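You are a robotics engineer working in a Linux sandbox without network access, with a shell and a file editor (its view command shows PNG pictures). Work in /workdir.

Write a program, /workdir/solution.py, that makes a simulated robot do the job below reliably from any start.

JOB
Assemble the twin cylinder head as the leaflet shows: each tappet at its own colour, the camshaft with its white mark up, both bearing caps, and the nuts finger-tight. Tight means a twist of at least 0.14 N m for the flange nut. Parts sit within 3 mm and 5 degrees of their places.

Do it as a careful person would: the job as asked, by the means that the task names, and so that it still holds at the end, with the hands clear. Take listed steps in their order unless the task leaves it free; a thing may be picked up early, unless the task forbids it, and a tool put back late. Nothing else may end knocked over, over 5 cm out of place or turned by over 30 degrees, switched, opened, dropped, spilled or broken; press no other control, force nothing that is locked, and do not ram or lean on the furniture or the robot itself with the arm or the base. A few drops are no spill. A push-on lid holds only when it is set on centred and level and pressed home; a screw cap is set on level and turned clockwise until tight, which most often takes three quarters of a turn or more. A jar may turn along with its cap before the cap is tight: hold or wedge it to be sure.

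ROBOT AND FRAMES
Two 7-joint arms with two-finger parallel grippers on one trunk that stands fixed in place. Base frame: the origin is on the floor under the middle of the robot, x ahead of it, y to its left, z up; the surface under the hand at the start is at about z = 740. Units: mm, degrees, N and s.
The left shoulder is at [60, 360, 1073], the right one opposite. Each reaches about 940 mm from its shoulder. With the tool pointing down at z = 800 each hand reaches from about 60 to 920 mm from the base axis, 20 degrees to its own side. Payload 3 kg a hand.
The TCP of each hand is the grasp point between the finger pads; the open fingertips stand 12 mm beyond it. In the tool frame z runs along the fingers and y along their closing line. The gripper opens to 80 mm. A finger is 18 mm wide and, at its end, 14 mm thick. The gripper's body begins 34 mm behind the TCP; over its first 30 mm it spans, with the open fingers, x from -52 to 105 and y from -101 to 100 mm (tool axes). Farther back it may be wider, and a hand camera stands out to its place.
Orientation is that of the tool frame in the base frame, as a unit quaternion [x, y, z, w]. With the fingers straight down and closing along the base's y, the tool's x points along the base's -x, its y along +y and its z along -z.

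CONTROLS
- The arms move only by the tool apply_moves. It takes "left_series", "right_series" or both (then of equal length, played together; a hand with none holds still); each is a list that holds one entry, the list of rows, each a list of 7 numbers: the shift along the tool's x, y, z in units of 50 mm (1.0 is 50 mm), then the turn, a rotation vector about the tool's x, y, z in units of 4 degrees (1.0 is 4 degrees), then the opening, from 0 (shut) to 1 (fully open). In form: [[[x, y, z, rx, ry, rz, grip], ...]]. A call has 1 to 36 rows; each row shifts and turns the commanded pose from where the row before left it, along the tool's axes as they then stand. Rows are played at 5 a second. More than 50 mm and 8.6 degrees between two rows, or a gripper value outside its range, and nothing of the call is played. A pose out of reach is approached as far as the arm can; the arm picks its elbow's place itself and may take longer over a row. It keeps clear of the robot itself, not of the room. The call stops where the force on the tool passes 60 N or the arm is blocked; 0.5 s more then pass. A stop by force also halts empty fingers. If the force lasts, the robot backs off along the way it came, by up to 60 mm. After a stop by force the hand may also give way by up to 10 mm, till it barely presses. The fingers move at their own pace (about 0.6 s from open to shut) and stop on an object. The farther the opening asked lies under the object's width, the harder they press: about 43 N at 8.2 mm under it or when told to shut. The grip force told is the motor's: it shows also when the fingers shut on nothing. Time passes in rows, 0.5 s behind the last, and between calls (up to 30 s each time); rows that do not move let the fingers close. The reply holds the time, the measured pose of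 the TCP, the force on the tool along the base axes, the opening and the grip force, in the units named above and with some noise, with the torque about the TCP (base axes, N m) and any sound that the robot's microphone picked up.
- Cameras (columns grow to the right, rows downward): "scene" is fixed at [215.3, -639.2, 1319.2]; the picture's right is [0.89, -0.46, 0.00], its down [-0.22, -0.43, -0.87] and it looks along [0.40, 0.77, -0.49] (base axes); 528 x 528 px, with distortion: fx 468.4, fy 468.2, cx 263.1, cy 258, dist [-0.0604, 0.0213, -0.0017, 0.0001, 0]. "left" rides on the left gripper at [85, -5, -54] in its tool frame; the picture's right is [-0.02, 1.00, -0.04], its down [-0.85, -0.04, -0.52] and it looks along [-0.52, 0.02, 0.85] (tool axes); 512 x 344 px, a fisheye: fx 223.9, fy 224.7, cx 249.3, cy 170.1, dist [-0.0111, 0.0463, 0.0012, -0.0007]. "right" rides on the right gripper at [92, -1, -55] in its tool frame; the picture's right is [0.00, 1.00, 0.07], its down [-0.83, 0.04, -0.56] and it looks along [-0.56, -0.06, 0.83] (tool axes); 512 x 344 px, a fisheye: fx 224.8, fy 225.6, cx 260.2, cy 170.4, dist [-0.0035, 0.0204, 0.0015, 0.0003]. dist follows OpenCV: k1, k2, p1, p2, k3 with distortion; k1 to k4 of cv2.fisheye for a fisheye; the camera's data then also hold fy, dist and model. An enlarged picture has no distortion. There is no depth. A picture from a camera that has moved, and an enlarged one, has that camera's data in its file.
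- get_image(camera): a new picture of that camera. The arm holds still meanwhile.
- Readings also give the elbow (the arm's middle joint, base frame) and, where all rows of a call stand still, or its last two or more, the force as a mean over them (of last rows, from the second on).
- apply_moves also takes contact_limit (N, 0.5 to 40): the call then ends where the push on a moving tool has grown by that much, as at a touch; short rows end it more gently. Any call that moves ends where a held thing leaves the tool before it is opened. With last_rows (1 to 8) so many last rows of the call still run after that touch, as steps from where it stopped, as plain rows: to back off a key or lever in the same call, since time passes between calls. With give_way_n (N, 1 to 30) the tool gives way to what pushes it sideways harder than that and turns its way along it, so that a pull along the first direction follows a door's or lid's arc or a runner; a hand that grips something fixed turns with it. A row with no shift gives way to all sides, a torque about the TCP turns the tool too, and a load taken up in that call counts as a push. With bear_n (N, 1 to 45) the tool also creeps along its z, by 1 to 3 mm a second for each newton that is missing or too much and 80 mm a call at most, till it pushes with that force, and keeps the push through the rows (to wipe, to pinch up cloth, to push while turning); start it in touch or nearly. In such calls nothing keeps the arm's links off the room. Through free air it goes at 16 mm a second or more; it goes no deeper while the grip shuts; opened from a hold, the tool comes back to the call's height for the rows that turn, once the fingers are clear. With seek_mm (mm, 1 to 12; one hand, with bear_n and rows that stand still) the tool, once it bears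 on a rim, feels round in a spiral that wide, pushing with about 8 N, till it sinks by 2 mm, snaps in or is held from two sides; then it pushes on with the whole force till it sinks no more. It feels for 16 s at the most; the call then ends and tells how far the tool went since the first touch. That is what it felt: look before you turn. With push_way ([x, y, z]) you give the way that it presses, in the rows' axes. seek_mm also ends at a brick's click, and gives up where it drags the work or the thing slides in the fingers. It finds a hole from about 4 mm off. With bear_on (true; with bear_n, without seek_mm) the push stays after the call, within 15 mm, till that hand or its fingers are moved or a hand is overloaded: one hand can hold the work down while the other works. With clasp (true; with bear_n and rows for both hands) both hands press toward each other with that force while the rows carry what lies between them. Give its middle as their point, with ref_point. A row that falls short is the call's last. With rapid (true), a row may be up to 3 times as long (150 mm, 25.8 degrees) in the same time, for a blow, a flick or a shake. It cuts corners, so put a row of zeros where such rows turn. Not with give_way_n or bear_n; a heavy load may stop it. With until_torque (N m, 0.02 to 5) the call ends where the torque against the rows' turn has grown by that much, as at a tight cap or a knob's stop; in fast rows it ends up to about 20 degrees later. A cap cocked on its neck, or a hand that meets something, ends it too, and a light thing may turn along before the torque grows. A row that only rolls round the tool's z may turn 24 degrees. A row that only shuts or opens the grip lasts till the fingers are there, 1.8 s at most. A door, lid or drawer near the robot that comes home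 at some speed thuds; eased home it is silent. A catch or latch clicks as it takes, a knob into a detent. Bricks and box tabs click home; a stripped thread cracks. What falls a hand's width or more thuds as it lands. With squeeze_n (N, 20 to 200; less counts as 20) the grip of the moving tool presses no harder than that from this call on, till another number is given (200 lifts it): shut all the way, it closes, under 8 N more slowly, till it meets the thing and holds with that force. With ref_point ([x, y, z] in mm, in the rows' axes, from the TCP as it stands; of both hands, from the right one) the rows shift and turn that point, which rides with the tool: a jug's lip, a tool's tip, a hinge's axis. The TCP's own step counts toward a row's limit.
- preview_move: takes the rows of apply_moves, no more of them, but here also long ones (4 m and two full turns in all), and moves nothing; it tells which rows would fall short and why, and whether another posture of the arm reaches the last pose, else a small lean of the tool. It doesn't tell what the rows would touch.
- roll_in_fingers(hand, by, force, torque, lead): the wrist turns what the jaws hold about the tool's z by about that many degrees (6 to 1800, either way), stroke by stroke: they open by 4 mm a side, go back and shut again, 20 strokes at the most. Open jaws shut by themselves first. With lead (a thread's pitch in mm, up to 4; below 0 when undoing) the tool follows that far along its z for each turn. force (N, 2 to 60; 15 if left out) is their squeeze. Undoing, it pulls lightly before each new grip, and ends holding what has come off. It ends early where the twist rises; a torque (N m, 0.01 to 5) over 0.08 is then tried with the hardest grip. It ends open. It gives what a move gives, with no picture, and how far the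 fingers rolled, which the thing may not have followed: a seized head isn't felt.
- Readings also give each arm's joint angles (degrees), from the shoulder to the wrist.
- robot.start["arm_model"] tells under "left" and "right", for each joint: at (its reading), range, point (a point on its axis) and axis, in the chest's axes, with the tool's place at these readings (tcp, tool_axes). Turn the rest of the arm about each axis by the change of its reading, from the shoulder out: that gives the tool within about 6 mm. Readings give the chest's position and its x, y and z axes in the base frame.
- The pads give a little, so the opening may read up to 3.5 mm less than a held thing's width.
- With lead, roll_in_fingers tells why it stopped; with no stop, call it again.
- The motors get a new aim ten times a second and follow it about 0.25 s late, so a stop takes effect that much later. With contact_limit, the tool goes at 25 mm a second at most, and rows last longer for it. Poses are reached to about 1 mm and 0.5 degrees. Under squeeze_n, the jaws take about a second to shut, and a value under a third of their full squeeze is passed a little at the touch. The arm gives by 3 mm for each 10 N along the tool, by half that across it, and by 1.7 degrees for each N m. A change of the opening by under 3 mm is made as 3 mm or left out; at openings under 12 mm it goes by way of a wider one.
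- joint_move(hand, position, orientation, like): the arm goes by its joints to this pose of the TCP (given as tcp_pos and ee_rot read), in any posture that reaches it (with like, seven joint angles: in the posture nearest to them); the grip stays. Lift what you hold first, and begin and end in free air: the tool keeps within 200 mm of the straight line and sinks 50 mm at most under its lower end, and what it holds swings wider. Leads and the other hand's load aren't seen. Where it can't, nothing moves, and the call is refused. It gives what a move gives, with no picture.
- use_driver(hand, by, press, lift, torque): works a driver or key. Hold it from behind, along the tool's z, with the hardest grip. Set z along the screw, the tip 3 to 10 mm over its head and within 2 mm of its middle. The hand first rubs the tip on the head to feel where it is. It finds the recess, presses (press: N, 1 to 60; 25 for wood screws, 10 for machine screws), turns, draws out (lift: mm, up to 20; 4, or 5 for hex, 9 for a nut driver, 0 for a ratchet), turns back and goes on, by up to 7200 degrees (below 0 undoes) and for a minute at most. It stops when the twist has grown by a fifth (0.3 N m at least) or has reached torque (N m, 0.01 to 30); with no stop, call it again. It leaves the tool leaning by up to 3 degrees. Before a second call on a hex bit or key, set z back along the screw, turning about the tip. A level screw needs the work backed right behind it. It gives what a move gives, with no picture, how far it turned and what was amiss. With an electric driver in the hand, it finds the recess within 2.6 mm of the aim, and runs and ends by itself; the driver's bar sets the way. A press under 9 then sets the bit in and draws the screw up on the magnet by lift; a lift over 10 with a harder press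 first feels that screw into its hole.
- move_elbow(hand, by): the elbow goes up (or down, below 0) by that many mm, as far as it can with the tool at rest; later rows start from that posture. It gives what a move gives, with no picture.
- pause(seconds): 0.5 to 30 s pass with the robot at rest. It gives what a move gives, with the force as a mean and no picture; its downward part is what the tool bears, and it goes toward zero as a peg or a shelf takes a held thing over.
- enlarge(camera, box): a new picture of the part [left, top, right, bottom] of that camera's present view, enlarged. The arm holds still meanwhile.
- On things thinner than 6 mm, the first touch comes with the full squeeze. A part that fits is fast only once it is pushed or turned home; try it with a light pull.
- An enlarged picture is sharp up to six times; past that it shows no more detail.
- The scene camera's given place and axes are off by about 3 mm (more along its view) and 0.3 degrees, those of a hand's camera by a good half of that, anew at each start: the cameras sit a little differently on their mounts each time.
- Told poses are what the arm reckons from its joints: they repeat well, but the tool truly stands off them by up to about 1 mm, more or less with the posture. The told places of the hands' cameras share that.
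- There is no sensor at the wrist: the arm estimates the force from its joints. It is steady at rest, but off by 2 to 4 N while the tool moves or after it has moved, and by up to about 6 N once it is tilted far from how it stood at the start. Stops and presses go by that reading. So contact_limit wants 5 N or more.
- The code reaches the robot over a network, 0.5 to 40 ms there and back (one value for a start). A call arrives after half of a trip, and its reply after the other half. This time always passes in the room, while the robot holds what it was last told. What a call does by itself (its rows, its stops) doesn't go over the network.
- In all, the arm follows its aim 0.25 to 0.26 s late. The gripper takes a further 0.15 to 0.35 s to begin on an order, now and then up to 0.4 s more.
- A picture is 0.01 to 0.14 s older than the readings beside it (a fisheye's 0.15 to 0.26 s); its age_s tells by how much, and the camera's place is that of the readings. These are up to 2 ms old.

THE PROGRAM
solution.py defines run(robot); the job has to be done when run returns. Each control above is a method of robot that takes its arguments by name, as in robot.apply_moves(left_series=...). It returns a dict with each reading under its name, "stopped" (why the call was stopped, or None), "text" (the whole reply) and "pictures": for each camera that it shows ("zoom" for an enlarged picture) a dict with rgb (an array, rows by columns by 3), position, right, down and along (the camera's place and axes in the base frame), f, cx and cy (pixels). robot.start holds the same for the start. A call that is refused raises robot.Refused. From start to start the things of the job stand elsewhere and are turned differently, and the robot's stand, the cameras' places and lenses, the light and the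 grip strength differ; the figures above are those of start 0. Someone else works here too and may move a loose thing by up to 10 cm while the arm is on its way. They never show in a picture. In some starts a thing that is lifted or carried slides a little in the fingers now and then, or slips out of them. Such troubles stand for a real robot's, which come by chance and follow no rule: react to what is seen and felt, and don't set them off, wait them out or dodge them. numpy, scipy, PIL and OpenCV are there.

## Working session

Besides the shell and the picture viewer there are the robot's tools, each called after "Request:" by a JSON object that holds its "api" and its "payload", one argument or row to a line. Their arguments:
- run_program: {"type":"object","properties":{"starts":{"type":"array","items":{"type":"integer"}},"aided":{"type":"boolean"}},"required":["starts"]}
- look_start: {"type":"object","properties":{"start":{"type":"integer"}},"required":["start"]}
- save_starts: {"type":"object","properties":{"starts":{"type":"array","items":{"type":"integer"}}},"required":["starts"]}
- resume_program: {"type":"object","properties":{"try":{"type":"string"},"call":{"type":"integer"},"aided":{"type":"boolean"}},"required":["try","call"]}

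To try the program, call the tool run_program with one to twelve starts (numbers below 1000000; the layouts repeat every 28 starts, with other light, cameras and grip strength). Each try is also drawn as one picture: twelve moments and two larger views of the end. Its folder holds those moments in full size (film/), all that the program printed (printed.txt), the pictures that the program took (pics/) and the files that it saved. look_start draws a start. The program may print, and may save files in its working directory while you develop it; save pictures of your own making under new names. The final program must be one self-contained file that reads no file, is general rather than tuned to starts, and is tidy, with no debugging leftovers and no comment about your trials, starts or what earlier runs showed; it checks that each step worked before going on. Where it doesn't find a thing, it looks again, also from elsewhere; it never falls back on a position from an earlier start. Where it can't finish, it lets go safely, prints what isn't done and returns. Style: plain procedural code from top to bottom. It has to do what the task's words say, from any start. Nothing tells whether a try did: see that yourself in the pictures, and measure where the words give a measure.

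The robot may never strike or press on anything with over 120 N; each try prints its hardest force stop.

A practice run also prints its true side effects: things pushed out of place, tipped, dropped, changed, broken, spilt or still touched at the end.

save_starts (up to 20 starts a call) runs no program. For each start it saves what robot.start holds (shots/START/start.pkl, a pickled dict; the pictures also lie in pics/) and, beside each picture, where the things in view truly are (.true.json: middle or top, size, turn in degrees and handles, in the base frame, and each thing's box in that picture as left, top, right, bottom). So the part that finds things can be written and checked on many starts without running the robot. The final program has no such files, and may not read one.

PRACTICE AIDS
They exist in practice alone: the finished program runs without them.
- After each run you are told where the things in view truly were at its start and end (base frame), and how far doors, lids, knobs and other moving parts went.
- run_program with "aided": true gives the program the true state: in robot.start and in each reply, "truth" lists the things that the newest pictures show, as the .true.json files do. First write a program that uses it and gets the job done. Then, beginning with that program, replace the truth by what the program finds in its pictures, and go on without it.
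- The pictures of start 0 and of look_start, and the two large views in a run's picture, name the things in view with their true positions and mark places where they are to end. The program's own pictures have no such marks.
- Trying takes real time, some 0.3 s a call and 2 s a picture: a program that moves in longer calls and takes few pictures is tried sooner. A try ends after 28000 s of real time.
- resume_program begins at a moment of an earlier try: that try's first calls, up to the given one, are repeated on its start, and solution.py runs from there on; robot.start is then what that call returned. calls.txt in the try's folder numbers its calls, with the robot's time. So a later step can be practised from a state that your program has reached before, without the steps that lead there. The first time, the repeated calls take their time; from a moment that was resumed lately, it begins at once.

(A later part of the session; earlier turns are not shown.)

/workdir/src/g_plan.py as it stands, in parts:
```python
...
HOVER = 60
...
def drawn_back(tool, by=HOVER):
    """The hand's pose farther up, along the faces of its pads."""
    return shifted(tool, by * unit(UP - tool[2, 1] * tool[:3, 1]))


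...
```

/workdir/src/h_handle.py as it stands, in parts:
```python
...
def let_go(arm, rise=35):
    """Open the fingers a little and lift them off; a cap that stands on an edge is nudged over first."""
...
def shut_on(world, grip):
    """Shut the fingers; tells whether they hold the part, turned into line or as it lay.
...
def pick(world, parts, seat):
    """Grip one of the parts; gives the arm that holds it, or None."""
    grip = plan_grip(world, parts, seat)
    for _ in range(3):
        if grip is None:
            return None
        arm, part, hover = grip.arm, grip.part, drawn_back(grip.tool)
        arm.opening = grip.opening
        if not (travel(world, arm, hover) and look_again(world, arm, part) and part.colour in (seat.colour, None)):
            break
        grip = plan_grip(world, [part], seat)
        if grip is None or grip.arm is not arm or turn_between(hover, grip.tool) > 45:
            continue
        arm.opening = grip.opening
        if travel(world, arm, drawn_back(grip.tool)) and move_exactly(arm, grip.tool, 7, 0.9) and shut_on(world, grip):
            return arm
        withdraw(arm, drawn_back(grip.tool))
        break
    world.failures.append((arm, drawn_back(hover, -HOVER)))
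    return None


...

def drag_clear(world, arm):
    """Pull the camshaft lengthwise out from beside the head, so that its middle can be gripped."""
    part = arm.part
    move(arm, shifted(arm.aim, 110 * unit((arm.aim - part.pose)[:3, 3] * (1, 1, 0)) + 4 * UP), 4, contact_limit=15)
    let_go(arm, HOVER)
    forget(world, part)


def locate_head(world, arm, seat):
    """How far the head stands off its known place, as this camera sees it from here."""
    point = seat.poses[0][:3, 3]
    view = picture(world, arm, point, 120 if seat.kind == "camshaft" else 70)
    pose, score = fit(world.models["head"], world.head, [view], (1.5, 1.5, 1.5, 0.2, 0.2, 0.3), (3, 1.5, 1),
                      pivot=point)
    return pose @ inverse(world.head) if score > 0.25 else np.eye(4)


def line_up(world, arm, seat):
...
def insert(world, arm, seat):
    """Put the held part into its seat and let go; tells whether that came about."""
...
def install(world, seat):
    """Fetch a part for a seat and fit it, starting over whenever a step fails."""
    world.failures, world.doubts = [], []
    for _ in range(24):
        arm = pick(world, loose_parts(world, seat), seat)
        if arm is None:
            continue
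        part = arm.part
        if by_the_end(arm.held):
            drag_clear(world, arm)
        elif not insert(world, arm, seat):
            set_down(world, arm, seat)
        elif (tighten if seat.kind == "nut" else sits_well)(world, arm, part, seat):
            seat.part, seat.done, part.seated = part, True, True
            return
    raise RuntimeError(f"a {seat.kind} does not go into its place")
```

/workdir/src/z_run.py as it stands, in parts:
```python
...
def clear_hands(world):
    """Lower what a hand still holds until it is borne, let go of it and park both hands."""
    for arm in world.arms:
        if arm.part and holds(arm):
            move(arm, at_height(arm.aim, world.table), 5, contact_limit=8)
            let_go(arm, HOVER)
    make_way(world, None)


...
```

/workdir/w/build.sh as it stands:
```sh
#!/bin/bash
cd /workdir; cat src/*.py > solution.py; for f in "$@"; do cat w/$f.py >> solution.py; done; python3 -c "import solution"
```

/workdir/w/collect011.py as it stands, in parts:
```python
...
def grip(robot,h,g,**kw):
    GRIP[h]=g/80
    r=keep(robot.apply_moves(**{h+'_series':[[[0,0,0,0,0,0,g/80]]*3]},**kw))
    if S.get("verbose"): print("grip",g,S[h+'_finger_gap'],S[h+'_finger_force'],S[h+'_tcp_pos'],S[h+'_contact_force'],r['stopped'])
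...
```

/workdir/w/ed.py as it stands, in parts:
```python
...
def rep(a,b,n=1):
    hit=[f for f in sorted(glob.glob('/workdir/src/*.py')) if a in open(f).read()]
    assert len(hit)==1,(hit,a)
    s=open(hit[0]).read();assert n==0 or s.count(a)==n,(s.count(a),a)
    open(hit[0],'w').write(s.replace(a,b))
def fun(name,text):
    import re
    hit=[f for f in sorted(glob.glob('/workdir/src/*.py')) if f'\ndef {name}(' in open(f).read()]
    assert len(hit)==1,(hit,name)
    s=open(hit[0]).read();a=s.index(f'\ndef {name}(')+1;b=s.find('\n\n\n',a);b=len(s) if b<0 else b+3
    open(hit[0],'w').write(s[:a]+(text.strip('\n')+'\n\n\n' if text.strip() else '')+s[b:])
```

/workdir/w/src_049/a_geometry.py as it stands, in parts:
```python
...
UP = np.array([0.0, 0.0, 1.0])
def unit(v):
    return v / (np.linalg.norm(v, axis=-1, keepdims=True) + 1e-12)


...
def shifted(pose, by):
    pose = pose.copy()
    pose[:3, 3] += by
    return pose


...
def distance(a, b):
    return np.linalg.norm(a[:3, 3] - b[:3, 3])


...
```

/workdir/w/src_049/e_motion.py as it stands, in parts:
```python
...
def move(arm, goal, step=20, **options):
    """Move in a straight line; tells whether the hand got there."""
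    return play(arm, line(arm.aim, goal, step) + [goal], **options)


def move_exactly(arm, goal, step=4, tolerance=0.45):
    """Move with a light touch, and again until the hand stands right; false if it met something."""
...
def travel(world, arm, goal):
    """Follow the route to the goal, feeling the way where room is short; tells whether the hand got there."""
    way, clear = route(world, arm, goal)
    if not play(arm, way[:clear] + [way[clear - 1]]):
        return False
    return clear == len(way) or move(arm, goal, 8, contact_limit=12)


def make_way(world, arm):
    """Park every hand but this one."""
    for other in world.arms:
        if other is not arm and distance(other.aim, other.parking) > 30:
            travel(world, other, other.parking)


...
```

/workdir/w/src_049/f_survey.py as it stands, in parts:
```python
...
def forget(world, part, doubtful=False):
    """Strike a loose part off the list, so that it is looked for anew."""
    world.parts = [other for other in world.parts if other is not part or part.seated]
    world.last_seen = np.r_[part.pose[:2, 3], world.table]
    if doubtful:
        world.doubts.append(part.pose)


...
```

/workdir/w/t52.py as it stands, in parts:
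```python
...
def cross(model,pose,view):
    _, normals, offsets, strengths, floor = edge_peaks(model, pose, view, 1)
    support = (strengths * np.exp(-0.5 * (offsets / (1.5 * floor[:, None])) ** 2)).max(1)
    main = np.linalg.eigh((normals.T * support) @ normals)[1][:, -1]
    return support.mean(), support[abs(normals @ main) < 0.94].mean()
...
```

View /workdir/w/m.png

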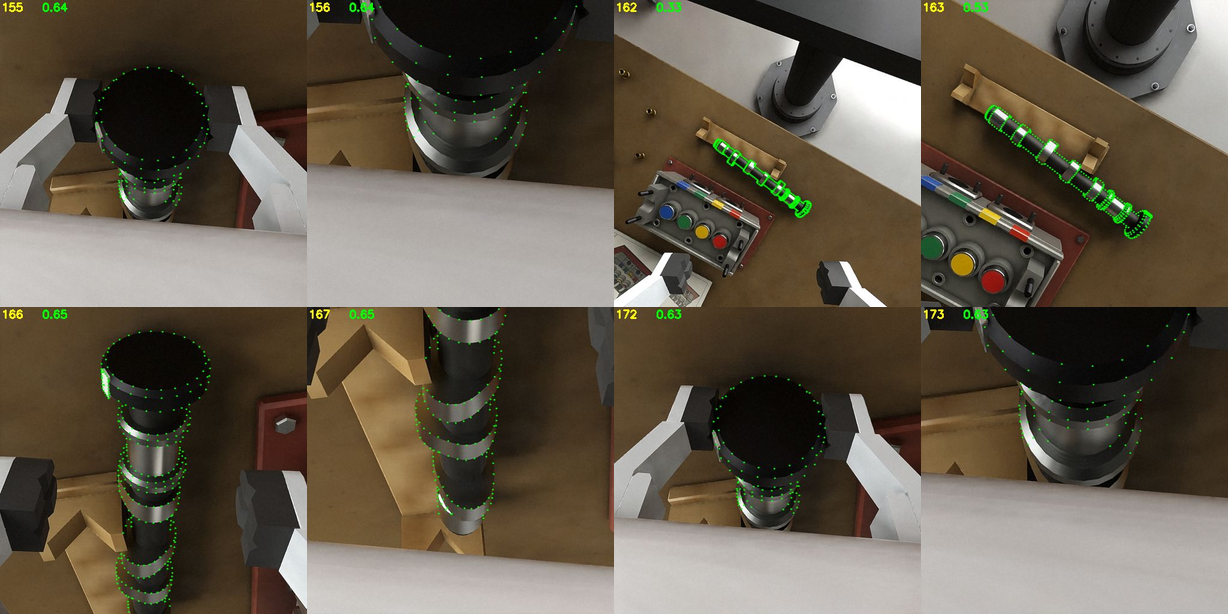

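```bash
cd /workdir && cat src/b_models.py
```

```text
# ---------------------------------------------------------------- models
# Sizes are nominal; the scale of the whole set is measured on the head.
# The head's frame lies on the table: x runs along the bores, y away from the colour patches.

COLOURS = ("red", "yellow", "green", "blue")
BORE_X = (-60, -20, 20, 60)
SADDLE_X, STUD_Y = 95, 28
PLATE_Z, FLOOR_Z, RIM_Z, BORE_Z, SADDLE_Z, STUD_Z = 6, 77, 89.1, 92, 116.7, 150.4
TAPPET_HEIGHT, CAP_HEIGHT, NUT_HEIGHT, REST_Z = 26, 18, 14, 32
SHAFT_MIDDLE = np.array([-14.0, 0.0, 0.0])
TIPS = np.array([0.0, 0.0, 12.0])  # between the fingertips, in the tool's frame


def ring(radius, z, x=0, y=0, count=32, phase=0):
    a = np.radians(phase + np.arange(count) * 360 / count)
    return np.c_[x + radius * np.cos(a), y + radius * np.sin(a), np.full(count, z)]


def lathe(profile, x=0, y=0, count=32):
    """Points of a turned body, from pairs of radius and height."""
    return np.vstack([ring(radius, z, x, y, count) for radius, z in profile])


def block(xs, ys, zs):
    return np.array(list(itertools.product(xs, ys, zs)), float)


def lattice(xs, ys, zs, step):
    axes = [np.linspace(low, high, 1 + int(np.ceil(abs(high - low) / step))) for low, high in (xs, ys, zs)]
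    return np.stack(np.meshgrid(*axes, indexing="ij"), -1)


def line_samples(a, b, step, normals, crisp, darker=(0, 0, 0), sunk=0):
    """Rows of: point, tangent, two face normals, way to the darker side, crisp, sunk."""
    a, b = np.array(a, float), np.array(b, float)
    count = max(1, round(np.linalg.norm(b - a) / step))
    return [np.r_[a + (b - a) * (i + 0.5) / count, unit(b - a), normals[0], normals[1],
                  darker, crisp, sunk] for i in range(count)]


def marking(corners, normal, step, dark=0, sunk=0, closed=True):
    """An outline on a face; dark is 1 if its inside is darker and -1 if it is lighter."""
    corners = np.array(corners, float)
    rows = []
    for a, b in zip(corners, np.roll(corners, -1, 0)[:None if closed else -1]):
        inward = corners.mean(0) - (a + b) / 2
        rows += line_samples(a, b, step, (normal, normal), 1, dark * unit(inward), sunk)
    return rows


def build(clouds, step, markings=(), plain=()):
    """A model of convex solids; the plain ones only hide things and give no edges."""
    rows, solids = list(markings), []
    for index, cloud in enumerate(list(clouds) + list(plain)):
        hull = ConvexHull(cloud)
        solids.append({"planes": np.unique(hull.equations.round(4), axis=0),
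                       "corners": cloud[hull.vertices]})
        if index >= len(clouds):
            continue
        for face, others in enumerate(hull.neighbors):
            for k, other in enumerate(others):
                normals = hull.equations[[face, other], :3]
                a, b = cloud[np.delete(hull.simplices[face], k)]
                bend = normals[0] @ normals[1]
                if face < other and bend < 0.9995:
                    rows += line_samples(a, b, step, normals, bend < 0.85)
    return {"solids": solids, "edges": np.array(rows),
            "corners": np.vstack([solid["corners"] for solid in solids])}


def scaled(model, scale):
    edges = model["edges"].copy()
    edges[:, :3] *= scale
    solids = [{"planes": solid["planes"] * [1, 1, 1, scale], "corners": solid["corners"] * scale}
              for solid in model["solids"]]
    return {"solids": solids, "edges": edges, "corners": model["corners"] * scale}


def tappet_model():
    top = TAPPET_HEIGHT / 2
    body = lathe([(13.9, -top), (14.95, 1.05 - top), (14.95, top - 0.7), (14.3, top)])
    return build([body], 3, marking(ring(12.8, top + 0.1), UP, 3))


def nut_model():
    top = NUT_HEIGHT / 2
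    hexagon = np.vstack([lathe([(7.5, 2 - top), (7.5, top - 1.3)], count=6), ring(6.2, top, count=24)])
    flange = lathe([(8.75, -top), (8.75, 1.4 - top), (8.2, 2 - top)], count=24)
    holes = (marking(ring(4.35, top - 0.65, count=24), UP, 2, 1, 0.65)
             + marking(ring(4.35, 0.65 - top, count=24), -UP, 2, 1, 0.65))
    return build([hexagon, flange], 2, holes)


def cap_model():
    top = CAP_HEIGHT / 2
    profile = [(10, -top), (10, top - 1.4), (8.6, top)]
    bosses = [lathe(profile, y=y, count=24) for y in (-STUD_Y, STUD_Y)]
    marks = [edge for edge in build(bosses, 3)["edges"] if abs(edge[1]) > STUD_Y]
    for y, side in itertools.product((-STUD_Y, STUD_Y), (-1, 1)):
        marks += marking(ring(4.4, side * (top - 1.5), y=y, count=20), side * UP, 3, 1, 1.5)
    a = np.radians(np.arange(0, 181, 15))
    for side in (-1, 1):
        across = np.array([side, 0.0, 0.0])
        arch = np.c_[np.full(len(a), side * 10), 12.3 * np.cos(a), 12.3 * np.sin(a) - top]
        marks += marking(arch, across, 3, closed=False)
        marks += line_samples((side * 10, -STUD_Y, top), (side * 10, STUD_Y, top), 3, (across, UP), 1)
        marks += line_samples((-10, side * 12.3, -top), (10, side * 12.3, -top), 3, (-UP, -UP), 1)
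        for end in (-1, 1):
            marks += line_samples((side * 10, end * 12.3, -top), (side * 10, end * STUD_Y, -top),
                                  3, (across, -UP), 1)
    return build([], 3, marks, bosses + [block((-10, 10), (-STUD_Y, STUD_Y), (-top, top))])


def camshaft_model():
    """x runs along the shaft, away from the disc; the white mark is up."""
    profiles = [[(10.4, -130), (10.4, 110.5), (9, 112)],
                [(19, -140), (20.8, -138), (20.8, -132), (19, -130)]]
    profiles += [[(11.9, x - 9.5), (11.9, x + 9.5)] for x in (-SADDLE_X, SADDLE_X)]
    profiles += [[(13.7, x - 3.2), (15.2, x - 1.7), (15.2, x + 1.7), (13.7, x + 3.2)]
                 for x in (-SADDLE_X - 14.5, -SADDLE_X + 14.5)]
    clouds = [lathe(profile, count=24)[:, [2, 0, 1]] for profile in profiles]
    lobe = np.vstack([lathe([(radius, -6.15), (radius, 6.15)], y=lift, count=24)
                      for radius, lift in ((13.4, 0), (11.2, 8.8))])[:, [2, 0, 1]]
    clouds += [apply(frame((x, 0, 0), roll=roll), lobe) for x, roll in zip(BORE_X, (77, -31, 31, -77))]
    mark = [(-140, -3.2, 20.9), (-129.6, -3.2, 20.9), (-129.6, 3.2, 20.9), (-140, 3.2, 20.9)]
    return build(clouds, 4, marking(mark, UP, 1.5, -1))


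def rest_model():
    """The camshaft's wooden rest."""
    clouds = [block((-110, 110), (-22, 22), (0, 6))]
    for x, side in itertools.product((-SADDLE_X, SADDLE_X), (-1, 1)):
        section = [(0, 6), (22, 6), (22, 30.7), (15.7, 30.7), (0, 15)]
        clouds.append(np.array([(x + dx, side * y, z) for dx in (-8, 8) for y, z in section], float))
    return build(clouds, 5)


def head_model():
    plate = block((-150, 150), (-85, 85), (0, PLATE_Z))
    marks, clouds = marking(plate[[1, 3, 7, 5]], UP, 12), []
    plain = [plate, block((-115, 115), (-62, 62), (PLATE_Z, FLOOR_Z)), block((-70, 70), (-68, 68), (28, 68))]
    plain += [block((x - 4, x + 4), (-82, 82), (44, 52)) for x in (-63, -17, 17, 63)]
    for side in (-1, 1):
        plain += [block((-115, 115), (side * 55, side * 62), (FLOOR_Z, RIM_Z)),
                  block((side * 109, side * 115), (-62, 62), (FLOOR_Z, RIM_Z))]
        plain += [lathe([(6, PLATE_Z), (6, PLATE_Z + 5)], side * 140, y, 6) for y in (-75, 75)]
    for x in BORE_X:
        plain.append(lathe([(20, FLOOR_Z), (20, BORE_Z)], x, count=16))
        marks += marking(ring(20, BORE_Z, x), UP, 5, -1) + marking(ring(15.15, BORE_Z - 1.4, x), UP, 5, 1, 1.4)
        marks += marking([(x - 11, -61, RIM_Z), (x - 11, -54.5, RIM_Z), (x + 11, -54.5, RIM_Z),
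                          (x + 11, -61, RIM_Z)], UP, 2.5, closed=False)
    for x, y in itertools.product((-78, 0, 78), (-43, 43)):
        marks += marking(ring(4.2, FLOOR_Z + 0.8, x, y, 20), UP, 3, 1)
    for x, side in itertools.product((-SADDLE_X, SADDLE_X), (-1, 1)):
        clouds += [block((x - 10.1, x + 10.1), (side * 12.1, side * 38), (FLOOR_Z, SADDLE_Z)),
                   lathe([(3.8, SADDLE_Z), (3.8, STUD_Z - 1.5), (2.9, STUD_Z)], x, side * STUD_Y, 16)]
        plain.append(block((x - 10, x + 10), (0, side * 13), (FLOOR_Z, SADDLE_Z - 12)))
    return build(clouds, 4, marks, plain)


def leaflet_model(margin=0):
    """A wedge that holds the leaflet and its stand, from the middle of its foot."""
    section = [(1 - margin, 0), (154, 265 + margin), (160 + margin, 265 + margin), (195 + margin, 0)]
    wedge = np.array([(side * (210 + margin), y, z) for side in (-1, 1) for y, z in section], float)
    sheet = [(-210, 0, 1), (210, 0, 1), (210, 148.5, 258), (-210, 148.5, 258)]
    return build([], 8, marking(sheet, (0, -0.87, 0.5), 8, -1), [wedge])


def finger_model(gap):
    """Both fingers and the palm in the tool's frame, with the edges of the black pads."""
    front, back = np.array([1.0, 0, 0]), np.array([0, 0, -1.0])
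    marks, plain = [], [block((-24, 24), (-101, 101), (-100, -34))]
    for side in (-1, 1):
        y = side * (gap / 2 + np.array([0, 8.2, 9.5, 15, 18, 26]))
        plain += [block((-9, 9), y[[0, 3]], (-5, 12)),
                  np.vstack([block((-9, 9), y[[1, 3]], (-5,)), block((-10, 10), y[[4, 5]], (-21,))]),
                  block((-10, 10), y[[3, 5]], (-34, -21))]
        marks += line_samples((9, y[2], -4), (9, y[2], 8), 0.7, (front, front), 1, (0, -side, 0))
        marks += line_samples((8, y[1], -5), (-7, y[1], -5), 1.5, (back, back), 1, (0, -side, 0), 0.3)
        marks += line_samples((9, y[0] + side, -5), (9, y[1] - side, -5), 0.4, (front, front), 1, back)
    return build([], 1, marks, plain)


def shell(xs, ys, zs, step):
    """Points on the faces of a box."""
    points = lattice(xs, ys, zs, step)
    inner = np.zeros(points.shape[:3], bool)
    inner[1:-1, 1:-1, 1:-1] = True
    return points[~inner]


def hand_points(mount, gap):
    """Points all over the fingers, palm, wrist and camera, in the tool's frame."""
    finger = np.vstack([shell((-9, 9), (1, 15), (-5, 12), 4), shell((-10, 10), (13, 21), (-13, -13), 4),
                        shell((-10, 10), (15, 26), (-30, -21), 5)]) + (0, gap / 2, 0)
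    return np.vstack([finger, finger * (1, -1, 1),
                      shell((-22, 22), (-102, 102), (-40, -34), 6),
                      shell((-26, 26), (-102, 102), (-62, -48), 7),
                      shell((-32, 32), (-104, 104), (-100, -75), 13),
                      shell((-54, -32), (-22, 22), (-86, -46), 7),
                      shell((-44, -30), (-22, 22), (-40, -40), 7),
                      apply(mount, shell((-18, 18), (-15, 15), (-15, 15), 7)) + (2, 0, -13),
                      shell((35, 75), (-15, 15), (-125, -80), 15),
                      lathe([(46, -105), (50, -130), (65, -155), (70, -200), (70, -260)], count=24)])
```

```bash
cd /workdir && cp -r src w/src_053 && cat w/ed.py && python3 - <<'EOF'
import sys
sys.path.insert(0,'w')
from ed import *
fun('drag_clear', '''def drag_clear(world, arm):
    """Pull the camshaft lengthwise out from beside the head, so that its middle can be gripped.

    Where a lobe catches on something, the hand steps aside, one way and then the other.
    """
    part = arm.part
    way = unit((arm.aim - part.pose)[:3, 3] * (1, 1, 0))
    goal = shifted(arm.aim, 110 * way)
    for aside in (0, 10, -20):
        step = aside * np.cross(UP, way) + 4 * UP
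        goal = shifted(goal, step)
        move(arm, shifted(arm.aim, step), 4, contact_limit=15)
        if move(arm, goal, 4, contact_limit=15):
            break
    let_go(arm, HOVER)
    forget(world, part)
''')
fun('make_way', '''def make_way(world, arm):
    """Park every hand but this one, in a second go if the first falls short."""
    for other in world.arms * 2:
        if other is not arm and distance(other.aim, other.parking) > 30:
            travel(world, other, other.parking)
''')
rep('''        if travel(world, arm, drawn_back(grip.tool)) and move_exactly(arm, grip.tool, 7, 0.9) and shut_on(world, grip):
            return arm
''','''        if travel(world, arm, drawn_back(grip.tool)):
            arrived = move_exactly(arm, grip.tool, 7, 0.9) or distance(arm.tool, grip.tool) < 1.5
            if arrived and shut_on(world, grip):
                return arm
''')
rep("for _ in range(24):\n        arm = pick", "for _ in range(30):\n        arm = pick")
EOF
diff -r w/src_053 src; w/build.sh debug quick
```

```text
import glob
def rep(a,b,n=1):
    hit=[f for f in sorted(glob.glob('/workdir/src/*.py')) if a in open(f).read()]
    assert len(hit)==1,(hit,a)
    s=open(hit[0]).read();assert n==0 or s.count(a)==n,(s.count(a),a)
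    open(hit[0],'w').write(s.replace(a,b))
def fun(name,text):
    import re
    hit=[f for f in sorted(glob.glob('/workdir/src/*.py')) if f'\ndef {name}(' in open(f).read()]
    assert len(hit)==1,(hit,name)
    s=open(hit[0]).read();a=s.index(f'\ndef {name}(')+1;b=s.find('\n\n\n',a);b=len(s) if b<0 else b+3
    open(hit[0],'w').write(s[:a]+(text.strip('\n')+'\n\n\n' if text.strip() else '')+s[b:])
diff -r w/src_053/e_motion.py src/e_motion.py
230,231c230,231
<     """Park every hand but this one."""
<     for other in world.arms:
---
>     """Park every hand but this one, in a second go if the first falls short."""
>     for other in world.arms * 2:
diff -r w/src_053/h_handle.py src/h_handle.py
98,99c98,101
<         if travel(world, arm, drawn_back(grip.tool)) and move_exactly(arm, grip.tool, 7, 0.9) and shut_on(world, grip):
<             return arm
---
>         if travel(world, arm, drawn_back(grip.tool)):
>             arrived = move_exactly(arm, grip.tool, 7, 0.9) or distance(arm.tool, grip.tool) < 1.5
>             if arrived and shut_on(world, grip):
>                 return arm
155c157,160
<     """Pull the camshaft lengthwise out from beside the head, so that its middle can be gripped."""
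---
>     """Pull the camshaft lengthwise out from beside the head, so that its middle can be gripped.
> 
>     Where a lobe catches on something, the hand steps aside, one way and then the other.
>     """
157c162,169
<     move(arm, shifted(arm.aim, 110 * unit((arm.aim - part.pose)[:3, 3] * (1, 1, 0)) + 4 * UP), 4, contact_limit=15)
---
>     way = unit((arm.aim - part.pose)[:3, 3] * (1, 1, 0))
>     goal = shifted(arm.aim, 110 * way)
>     for aside in (0, 10, -20):
>         step = aside * np.cross(UP, way) + 4 * UP
>         goal = shifted(goal, step)
>         move(arm, shifted(arm.aim, step), 4, contact_limit=15)
>         if move(arm, goal, 4, contact_limit=15):
>             break
366c378
<     for _ in range(24):
---
>     for _ in range(30):
```

Request:
{"api": "run_program", "payload": {
  "starts": [246,254,266,274,282,294,302,330],
  "aided": true
}}

```text
start 246: the program ran to its end; ended at 656 s after 377 calls; force stops 0; side effects: none; picture: runs/054_start246/film.png
truly, at the start (base frame, mm): red tappet middle [694.0, 114.0, 760.0], turned 90.0 degrees; yellow tappet middle [578.0, 258.0, 760.0], turned 142.0 degrees; green tappet middle [488.0, 219.0, 760.0], turned 169.0 degrees; blue tappet middle [569.0, 143.0, 760.0], turned 83.0 degrees; camshaft middle [509.0, -45.0, 768.0], turned -107.0 degrees; bearing cap middle [617.0, -440.0, 756.0], turned -161.0 degrees; bearing cap middle [566.0, -519.0, 756.0], turned 29.0 degrees; flange nut middle [458.0, -342.0, 754.0], turned -19.0 degrees; flange nut middle [399.0, -425.0, 754.0], turned 86.0 degrees; flange nut middle [564.0, -341.0, 754.0], turned -27.0 degrees; flange nut middle [515.0, -501.0, 754.0], turned -88.0 degrees
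truly, at the end (base frame, mm): red tappet middle [653.0, -78.0, 837.0], turned -8.0 degrees; yellow tappet middle [647.0, -118.0, 837.0], turned 166.0 degrees; green tappet middle [641.0, -157.0, 837.0], turned -158.0 degrees; blue tappet middle [636.0, -196.0, 837.0], turned 134.0 degrees; camshaft middle [646.0, -123.0, 864.0], turned -98.0 degrees; bearing cap middle [631.0, -230.0, 873.0], turned -99.0 degrees; bearing cap middle [658.0, -44.0, 873.0], turned 81.0 degrees; flange nut middle [631.0, -40.0, 897.0], turned -23.0 degrees; flange nut middle [658.0, -234.0, 897.0], turned 82.0 degrees; flange nut middle [686.0, -48.0, 897.0], turned -8.0 degrees; flange nut middle [603.0, -226.0, 897.0], turned -83.0 degrees
A tappet does not show where it was seen before.
A camshaft was laid down for a new grip.
A nut has slipped out of the fingers.
The cylinder head is assembled.
TRUE tap4 0.9/0 cam1 1.1/0 cap2 1.3/0 nut4 8.7/0
real 698 cpu 129 look_again@82 pick@82 pick@158 travel@182 line_up@192 travel@294 measure_held@294 line_up@294

start 254: the program ran to its end; ended at 530 s after 320 calls; force stops 0; side effects: none; picture: runs/054_start254/film.png
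truly, at the start (base frame, mm): red tappet middle [608.0, 292.0, 751.0], turned 65.0 degrees; yellow tappet middle [556.0, 342.0, 751.0], turned -142.0 degrees; green tappet middle [446.0, 369.0, 751.0], turned -105.0 degrees; blue tappet middle [532.0, 195.0, 751.0], turned 31.0 degrees; camshaft middle [407.0, 31.0, 758.0], turned 92.0 degrees; bearing cap middle [625.0, -283.0, 747.0], turned -50.0 degrees; bearing cap middle [559.0, -389.0, 747.0], turned -94.0 degrees; flange nut middle [378.0, -185.0, 746.0], turned 95.0 degrees; flange nut middle [392.0, -376.0, 746.0], turned -54.0 degrees; flange nut middle [601.0, -225.0, 746.0], turned -11.0 degrees; flange nut middle [369.0, -248.0, 746.0], turned 164.0 degrees
truly, at the end (base frame, mm): red tappet middle [618.0, 19.0, 825.0], turned -32.0 degrees; yellow tappet middle [614.0, -19.0, 825.0], turned -148.0 degrees; green tappet middle [610.0, -56.0, 825.0], turned -110.0 degrees; blue tappet middle [605.0, -94.0, 825.0], turned 26.0 degrees; camshaft middle [613.0, -25.0, 851.0], turned -96.0 degrees; bearing cap middle [602.0, -128.0, 860.0], turned -96.0 degrees; bearing cap middle [621.0, 52.0, 860.0], turned -96.0 degrees; flange nut middle [648.0, 49.0, 881.0], turned 99.0 degrees; flange nut middle [576.0, -124.0, 881.0], turned -52.0 degrees; flange nut middle [628.0, -130.0, 881.0], turned -6.0 degrees; flange nut middle [595.0, 55.0, 881.0], turned 159.0 degrees
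The cylinder head is assembled.
TRUE tap4 1.7/0 cam1 0.5/0 cap2 0.8/0 nut4 5.6/0
real 604 cpu 111

start 266: the program ran to its end; ended at 753 s after 409 calls; force stops 0; side effects: none; picture: runs/054_start266/film.png
truly, at the start (base frame, mm): red tappet middle [628.0, 159.0, 757.0], turned 151.0 degrees; yellow tappet middle [671.0, 271.0, 757.0], turned 75.0 degrees; green tappet middle [483.0, 373.0, 757.0], turned -170.0 degrees; blue tappet middle [510.0, 173.0, 757.0], turned 100.0 degrees; camshaft middle [436.0, -56.0, 766.0], turned -66.0 degrees; bearing cap middle [639.0, -264.0, 753.0], turned 104.0 degrees; bearing cap middle [622.0, -362.0, 753.0], turned 138.0 degrees; flange nut middle [495.0, -249.0, 751.0], turned 4.0 degrees; flange nut middle [503.0, -372.0, 751.0], turned -24.0 degrees; flange nut middle [509.0, -201.0, 751.0], turned 140.0 degrees; flange nut middle [357.0, -230.0, 751.0], turned -118.0 degrees
truly, at the end (base frame, mm): red tappet middle [604.0, 7.0, 835.0], turned 10.0 degrees; yellow tappet middle [598.0, -33.0, 835.0], turned 81.0 degrees; green tappet middle [593.0, -72.0, 835.0], turned -163.0 degrees; blue tappet middle [588.0, -112.0, 835.0], turned 107.0 degrees; camshaft middle [598.0, -38.0, 863.0], turned -98.0 degrees; bearing cap middle [582.0, -146.0, 872.0], turned 82.0 degrees; bearing cap middle [609.0, 42.0, 872.0], turned 82.0 degrees; flange nut middle [581.0, 46.0, 895.0], turned 7.0 degrees; flange nut middle [636.0, 38.0, 895.0], turned 7.0 degrees; flange nut middle [555.0, -143.0, 895.0], turned 141.0 degrees; flange nut middle [610.0, -150.0, 895.0], turned -114.0 degrees
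A tappet does not show where it was seen before.
A camshaft was laid down for a new grip.
A cap does not show where it was seen before.
The cylinder head is assembled.
TRUE tap4 2.5/0 cam1 1.4/0 cap2 1.3/0 nut4 6.5/0
real 878 cpu 211 look_again@78 pick@78 line_up@172 look_again@237 pick@237 pick@272

start 274: the program ran to its end; ended at 539 s after 325 calls; force stops 0; side effects: none; picture: runs/054_start274/film.png
truly, at the start (base frame, mm): red tappet middle [694.0, 113.0, 760.0], turned 90.0 degrees; yellow tappet middle [578.0, 258.0, 760.0], turned 142.0 degrees; green tappet middle [488.0, 219.0, 760.0], turned 169.0 degrees; blue tappet middle [569.0, 143.0, 760.0], turned 83.0 degrees; camshaft middle [492.0, -54.0, 768.0], turned -132.0 degrees; bearing cap middle [617.0, -440.0, 756.0], turned -161.0 degrees; bearing cap middle [566.0, -519.0, 756.0], turned 29.0 degrees; flange nut middle [458.0, -342.0, 754.0], turned -19.0 degrees; flange nut middle [399.0, -425.0, 754.0], turned 86.0 degrees; flange nut middle [564.0, -341.0, 754.0], turned -27.0 degrees; flange nut middle [514.0, -501.0, 754.0], turned -88.0 degrees
truly, at the end (base frame, mm): red tappet middle [653.0, -78.0, 837.0], turned -7.0 degrees; yellow tappet middle [647.0, -117.0, 837.0], turned 140.0 degrees; green tappet middle [642.0, -157.0, 837.0], turned -152.0 degrees; blue tappet middle [636.0, -196.0, 837.0], turned 131.0 degrees; camshaft middle [646.0, -124.0, 864.0], turned -98.0 degrees; bearing cap middle [631.0, -230.0, 873.0], turned -99.0 degrees; bearing cap middle [658.0, -44.0, 873.0], turned 83.0 degrees; flange nut middle [686.0, -48.0, 897.0], turned -8.0 degrees; flange nut middle [603.0, -226.0, 897.0], turned 82.0 degrees; flange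 nut middle [631.0, -40.0, 897.0], turned 7.0 degrees; flange nut middle [658.0, -234.0, 897.0], turned -83.0 degrees
The cylinder head is assembled.
TRUE tap4 3.1/0 cam1 3.4/1 cap2 3.5/0 nut4 10.5/0
real 604 cpu 96

start 282: the program ran to its end; ended at 773 s after 433 calls; force stops 0; side effects: none; picture: runs/054_start282/film.png
truly, at the start (base frame, mm): red tappet middle [608.0, 292.0, 751.0], turned 65.0 degrees; yellow tappet middle [556.0, 342.0, 751.0], turned -142.0 degrees; green tappet middle [446.0, 369.0, 751.0], turned -105.0 degrees; blue tappet middle [532.0, 195.0, 751.0], turned 31.0 degrees; camshaft middle [407.0, 31.0, 758.0], turned 92.0 degrees; bearing cap middle [625.0, -283.0, 747.0], turned -50.0 degrees; bearing cap middle [559.0, -389.0, 747.0], turned -94.0 degrees; flange nut middle [378.0, -185.0, 746.0], turned 95.0 degrees; flange nut middle [392.0, -376.0, 746.0], turned -54.0 degrees; flange nut middle [601.0, -225.0, 746.0], turned -11.0 degrees; flange nut middle [369.0, -248.0, 746.0], turned 164.0 degrees
truly, at the end (base frame, mm): red tappet middle [618.0, 19.0, 825.0], turned -117.0 degrees; yellow tappet middle [614.0, -19.0, 825.0], turned -150.0 degrees; green tappet middle [610.0, -56.0, 825.0], turned -111.0 degrees; blue tappet middle [606.0, -94.0, 825.0], turned 115.0 degrees; camshaft middle [613.0, -24.0, 851.0], turned -96.0 degrees; bearing cap middle [602.0, -127.0, 860.0], turned -96.0 degrees; bearing cap middle [622.0, 52.0, 860.0], turned -96.0 degrees; flange nut middle [595.0, 55.0, 881.0], turned 99.0 degrees; flange nut middle [648.0, 49.0, 881.0], turned -66.0 degrees; flange nut middle [576.0, -124.0, 881.0], turned -6.0 degrees; flange nut middle [628.0, -130.0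, 881.0], turned 159.0 degrees
A tappet has slipped out of the fingers.
A tappet was laid down for a new grip.
A tappet was laid down for a new grip.
A tappet was laid down for a new grip.
A camshaft was laid down for a new grip.
The cylinder head is assembled.
TRUE tap4 1.0/0 cam1 1.9/0 cap2 1.9/0 nut4 7.4/0
real 824 cpu 157 travel@73 measure_held@73 line_up@73 line_up@98 line_up@116 line_up@203 line_up@244

start 294: the program ran to its end; ended at 536 s after 333 calls; force stops 0; side effects: none; picture: runs/054_start294/film.png
truly, at the start (base frame, mm): red tappet middle [628.0, 160.0, 757.0], turned 151.0 degrees; yellow tappet middle [670.0, 271.0, 757.0], turned 75.0 degrees; green tappet middle [483.0, 373.0, 757.0], turned -170.0 degrees; blue tappet middle [510.0, 173.0, 757.0], turned 100.0 degrees; camshaft middle [421.0, -64.0, 766.0], turned -64.0 degrees; bearing cap middle [639.0, -264.0, 753.0], turned 104.0 degrees; bearing cap middle [622.0, -362.0, 753.0], turned 138.0 degrees; flange nut middle [495.0, -249.0, 751.0], turned 4.0 degrees; flange nut middle [503.0, -372.0, 751.0], turned -24.0 degrees; flange nut middle [509.0, -201.0, 751.0], turned 140.0 degrees; flange nut middle [357.0, -230.0, 751.0], turned -118.0 degrees; leaflet middle [851.0, -50.0, 871.0], turned -105.0 degrees
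truly, at the end (base frame, mm): red tappet middle [604.0, 7.0, 835.0], turned 111.0 degrees; yellow tappet middle [598.0, -32.0, 835.0], turned 73.0 degrees; green tappet middle [593.0, -72.0, 835.0], turned -169.0 degrees; blue tappet middle [587.0, -112.0, 835.0], turned -37.0 degrees; camshaft middle [597.0, -39.0, 863.0], turned -98.0 degrees; bearing cap middle [582.0, -146.0, 872.0], turned 81.0 degrees; bearing cap middle [609.0, 41.0, 872.0], turned 82.0 degrees; flange nut middle [581.0, 46.0, 895.0], turned 7.0 degrees; flange nut middle [636.0, 38.0, 895.0], turned 7.0 degrees; flange nut middle [555.0, -142.0, 895.0], turned 142.0 degrees; flange nut middle [610.0, -150.0, 895.0], turned -113.0 degrees
A tappet does not show where it was seen before.
The cylinder head is assembled.
TRUE tap4 2.2/0 cam1 1.9/1 cap2 1.8/0 nut4 6.8/0
real 598 cpu 98 measure_held@87 measure_held@87 pick@89 look_again@92 pick@92

start 302: the program ran to its end; ended at 494 s after 305 calls; force stops 0; side effects: none; picture: runs/054_start302/film.png
truly, at the start (base frame, mm): red tappet middle [694.0, 114.0, 760.0], turned 90.0 degrees; yellow tappet middle [578.0, 258.0, 760.0], turned 142.0 degrees; green tappet middle [488.0, 219.0, 760.0], turned 169.0 degrees; blue tappet middle [569.0, 143.0, 760.0], turned 83.0 degrees; camshaft middle [495.0, -56.0, 768.0], turned -130.0 degrees; bearing cap middle [617.0, -440.0, 756.0], turned -161.0 degrees; bearing cap middle [566.0, -519.0, 756.0], turned 29.0 degrees; flange nut middle [458.0, -342.0, 754.0], turned -19.0 degrees; flange nut middle [399.0, -425.0, 754.0], turned 86.0 degrees; flange nut middle [564.0, -341.0, 754.0], turned -27.0 degrees; flange nut middle [515.0, -501.0, 754.0], turned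 -88.0 degrees
truly, at the end (base frame, mm): red tappet middle [653.0, -78.0, 837.0], turned -8.0 degrees; yellow tappet middle [647.0, -117.0, 837.0], turned 150.0 degrees; green tappet middle [642.0, -156.0, 837.0], turned -154.0 degrees; blue tappet middle [636.0, -196.0, 837.0], turned 134.0 degrees; camshaft middle [647.0, -123.0, 864.0], turned -98.0 degrees; bearing cap middle [631.0, -230.0, 873.0], turned -97.0 degrees; bearing cap middle [658.0, -44.0, 873.0], turned 82.0 degrees; flange nut middle [658.0, -234.0, 897.0], turned -23.0 degrees; flange nut middle [603.0, -226.0, 897.0], turned 97.0 degrees; flange nut middle [686.0, -48.0, 897.0], turned -8.0 degrees; flange nut middle [631.0, -40.0, 897.0], turned -53.0 degrees
The cylinder head is assembled.
TRUE tap4 1.1/0 cam1 1.0/0 cap2 1.0/0 nut4 7.9/0
real 566 cpu 90

start 330: the program ran to its end; ended at 511 s after 317 calls; force stops 0; side effects: none; picture: runs/054_start330/film.png
truly, at the start (base frame, mm): red tappet middle [694.0, 114.0, 760.0], turned 90.0 degrees; yellow tappet middle [578.0, 258.0, 760.0], turned 142.0 degrees; green tappet middle [488.0, 219.0, 760.0], turned 169.0 degrees; blue tappet middle [569.0, 143.0, 760.0], turned 83.0 degrees; camshaft middle [494.0, -55.0, 768.0], turned -131.0 degrees; bearing cap middle [617.0, -440.0, 756.0], turned -161.0 degrees; bearing cap middle [566.0, -519.0, 756.0], turned 29.0 degrees; flange nut middle [458.0, -342.0, 754.0], turned -19.0 degrees; flange nut middle [399.0, -425.0, 754.0], turned 86.0 degrees; flange nut middle [564.0, -341.0, 754.0], turned -27.0 degrees; flange nut middle [515.0, -501.0, 754.0], turned -88.0 degrees
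truly, at the end (base frame, mm): red tappet middle [653.0, -78.0, 837.0], turned -7.0 degrees; yellow tappet middle [648.0, -117.0, 837.0], turned 147.0 degrees; green tappet middle [641.0, -157.0, 837.0], turned -154.0 degrees; blue tappet middle [636.0, -196.0, 837.0], turned 134.0 degrees; camshaft middle [647.0, -122.0, 864.0], turned -98.0 degrees; bearing cap middle [631.0, -230.0, 873.0], turned -99.0 degrees; bearing cap middle [658.0, -44.0, 873.0], turned 82.0 degrees; flange nut middle [631.0, -40.0, 897.0], turned -8.0 degrees; flange nut middle [603.0, -226.0, 897.0], turned 82.0 degrees; flange nut middle [658.0, -234.0, 897.0], turned -23.0 degrees; flange nut middle [686.0, -48.0, 897.0], turned -68.0 degrees
The cylinder head is assembled.
TRUE tap4 1.8/0 cam1 1.7/1 cap2 1.0/0 nut4 7.6/0
real 590 cpu 93
```

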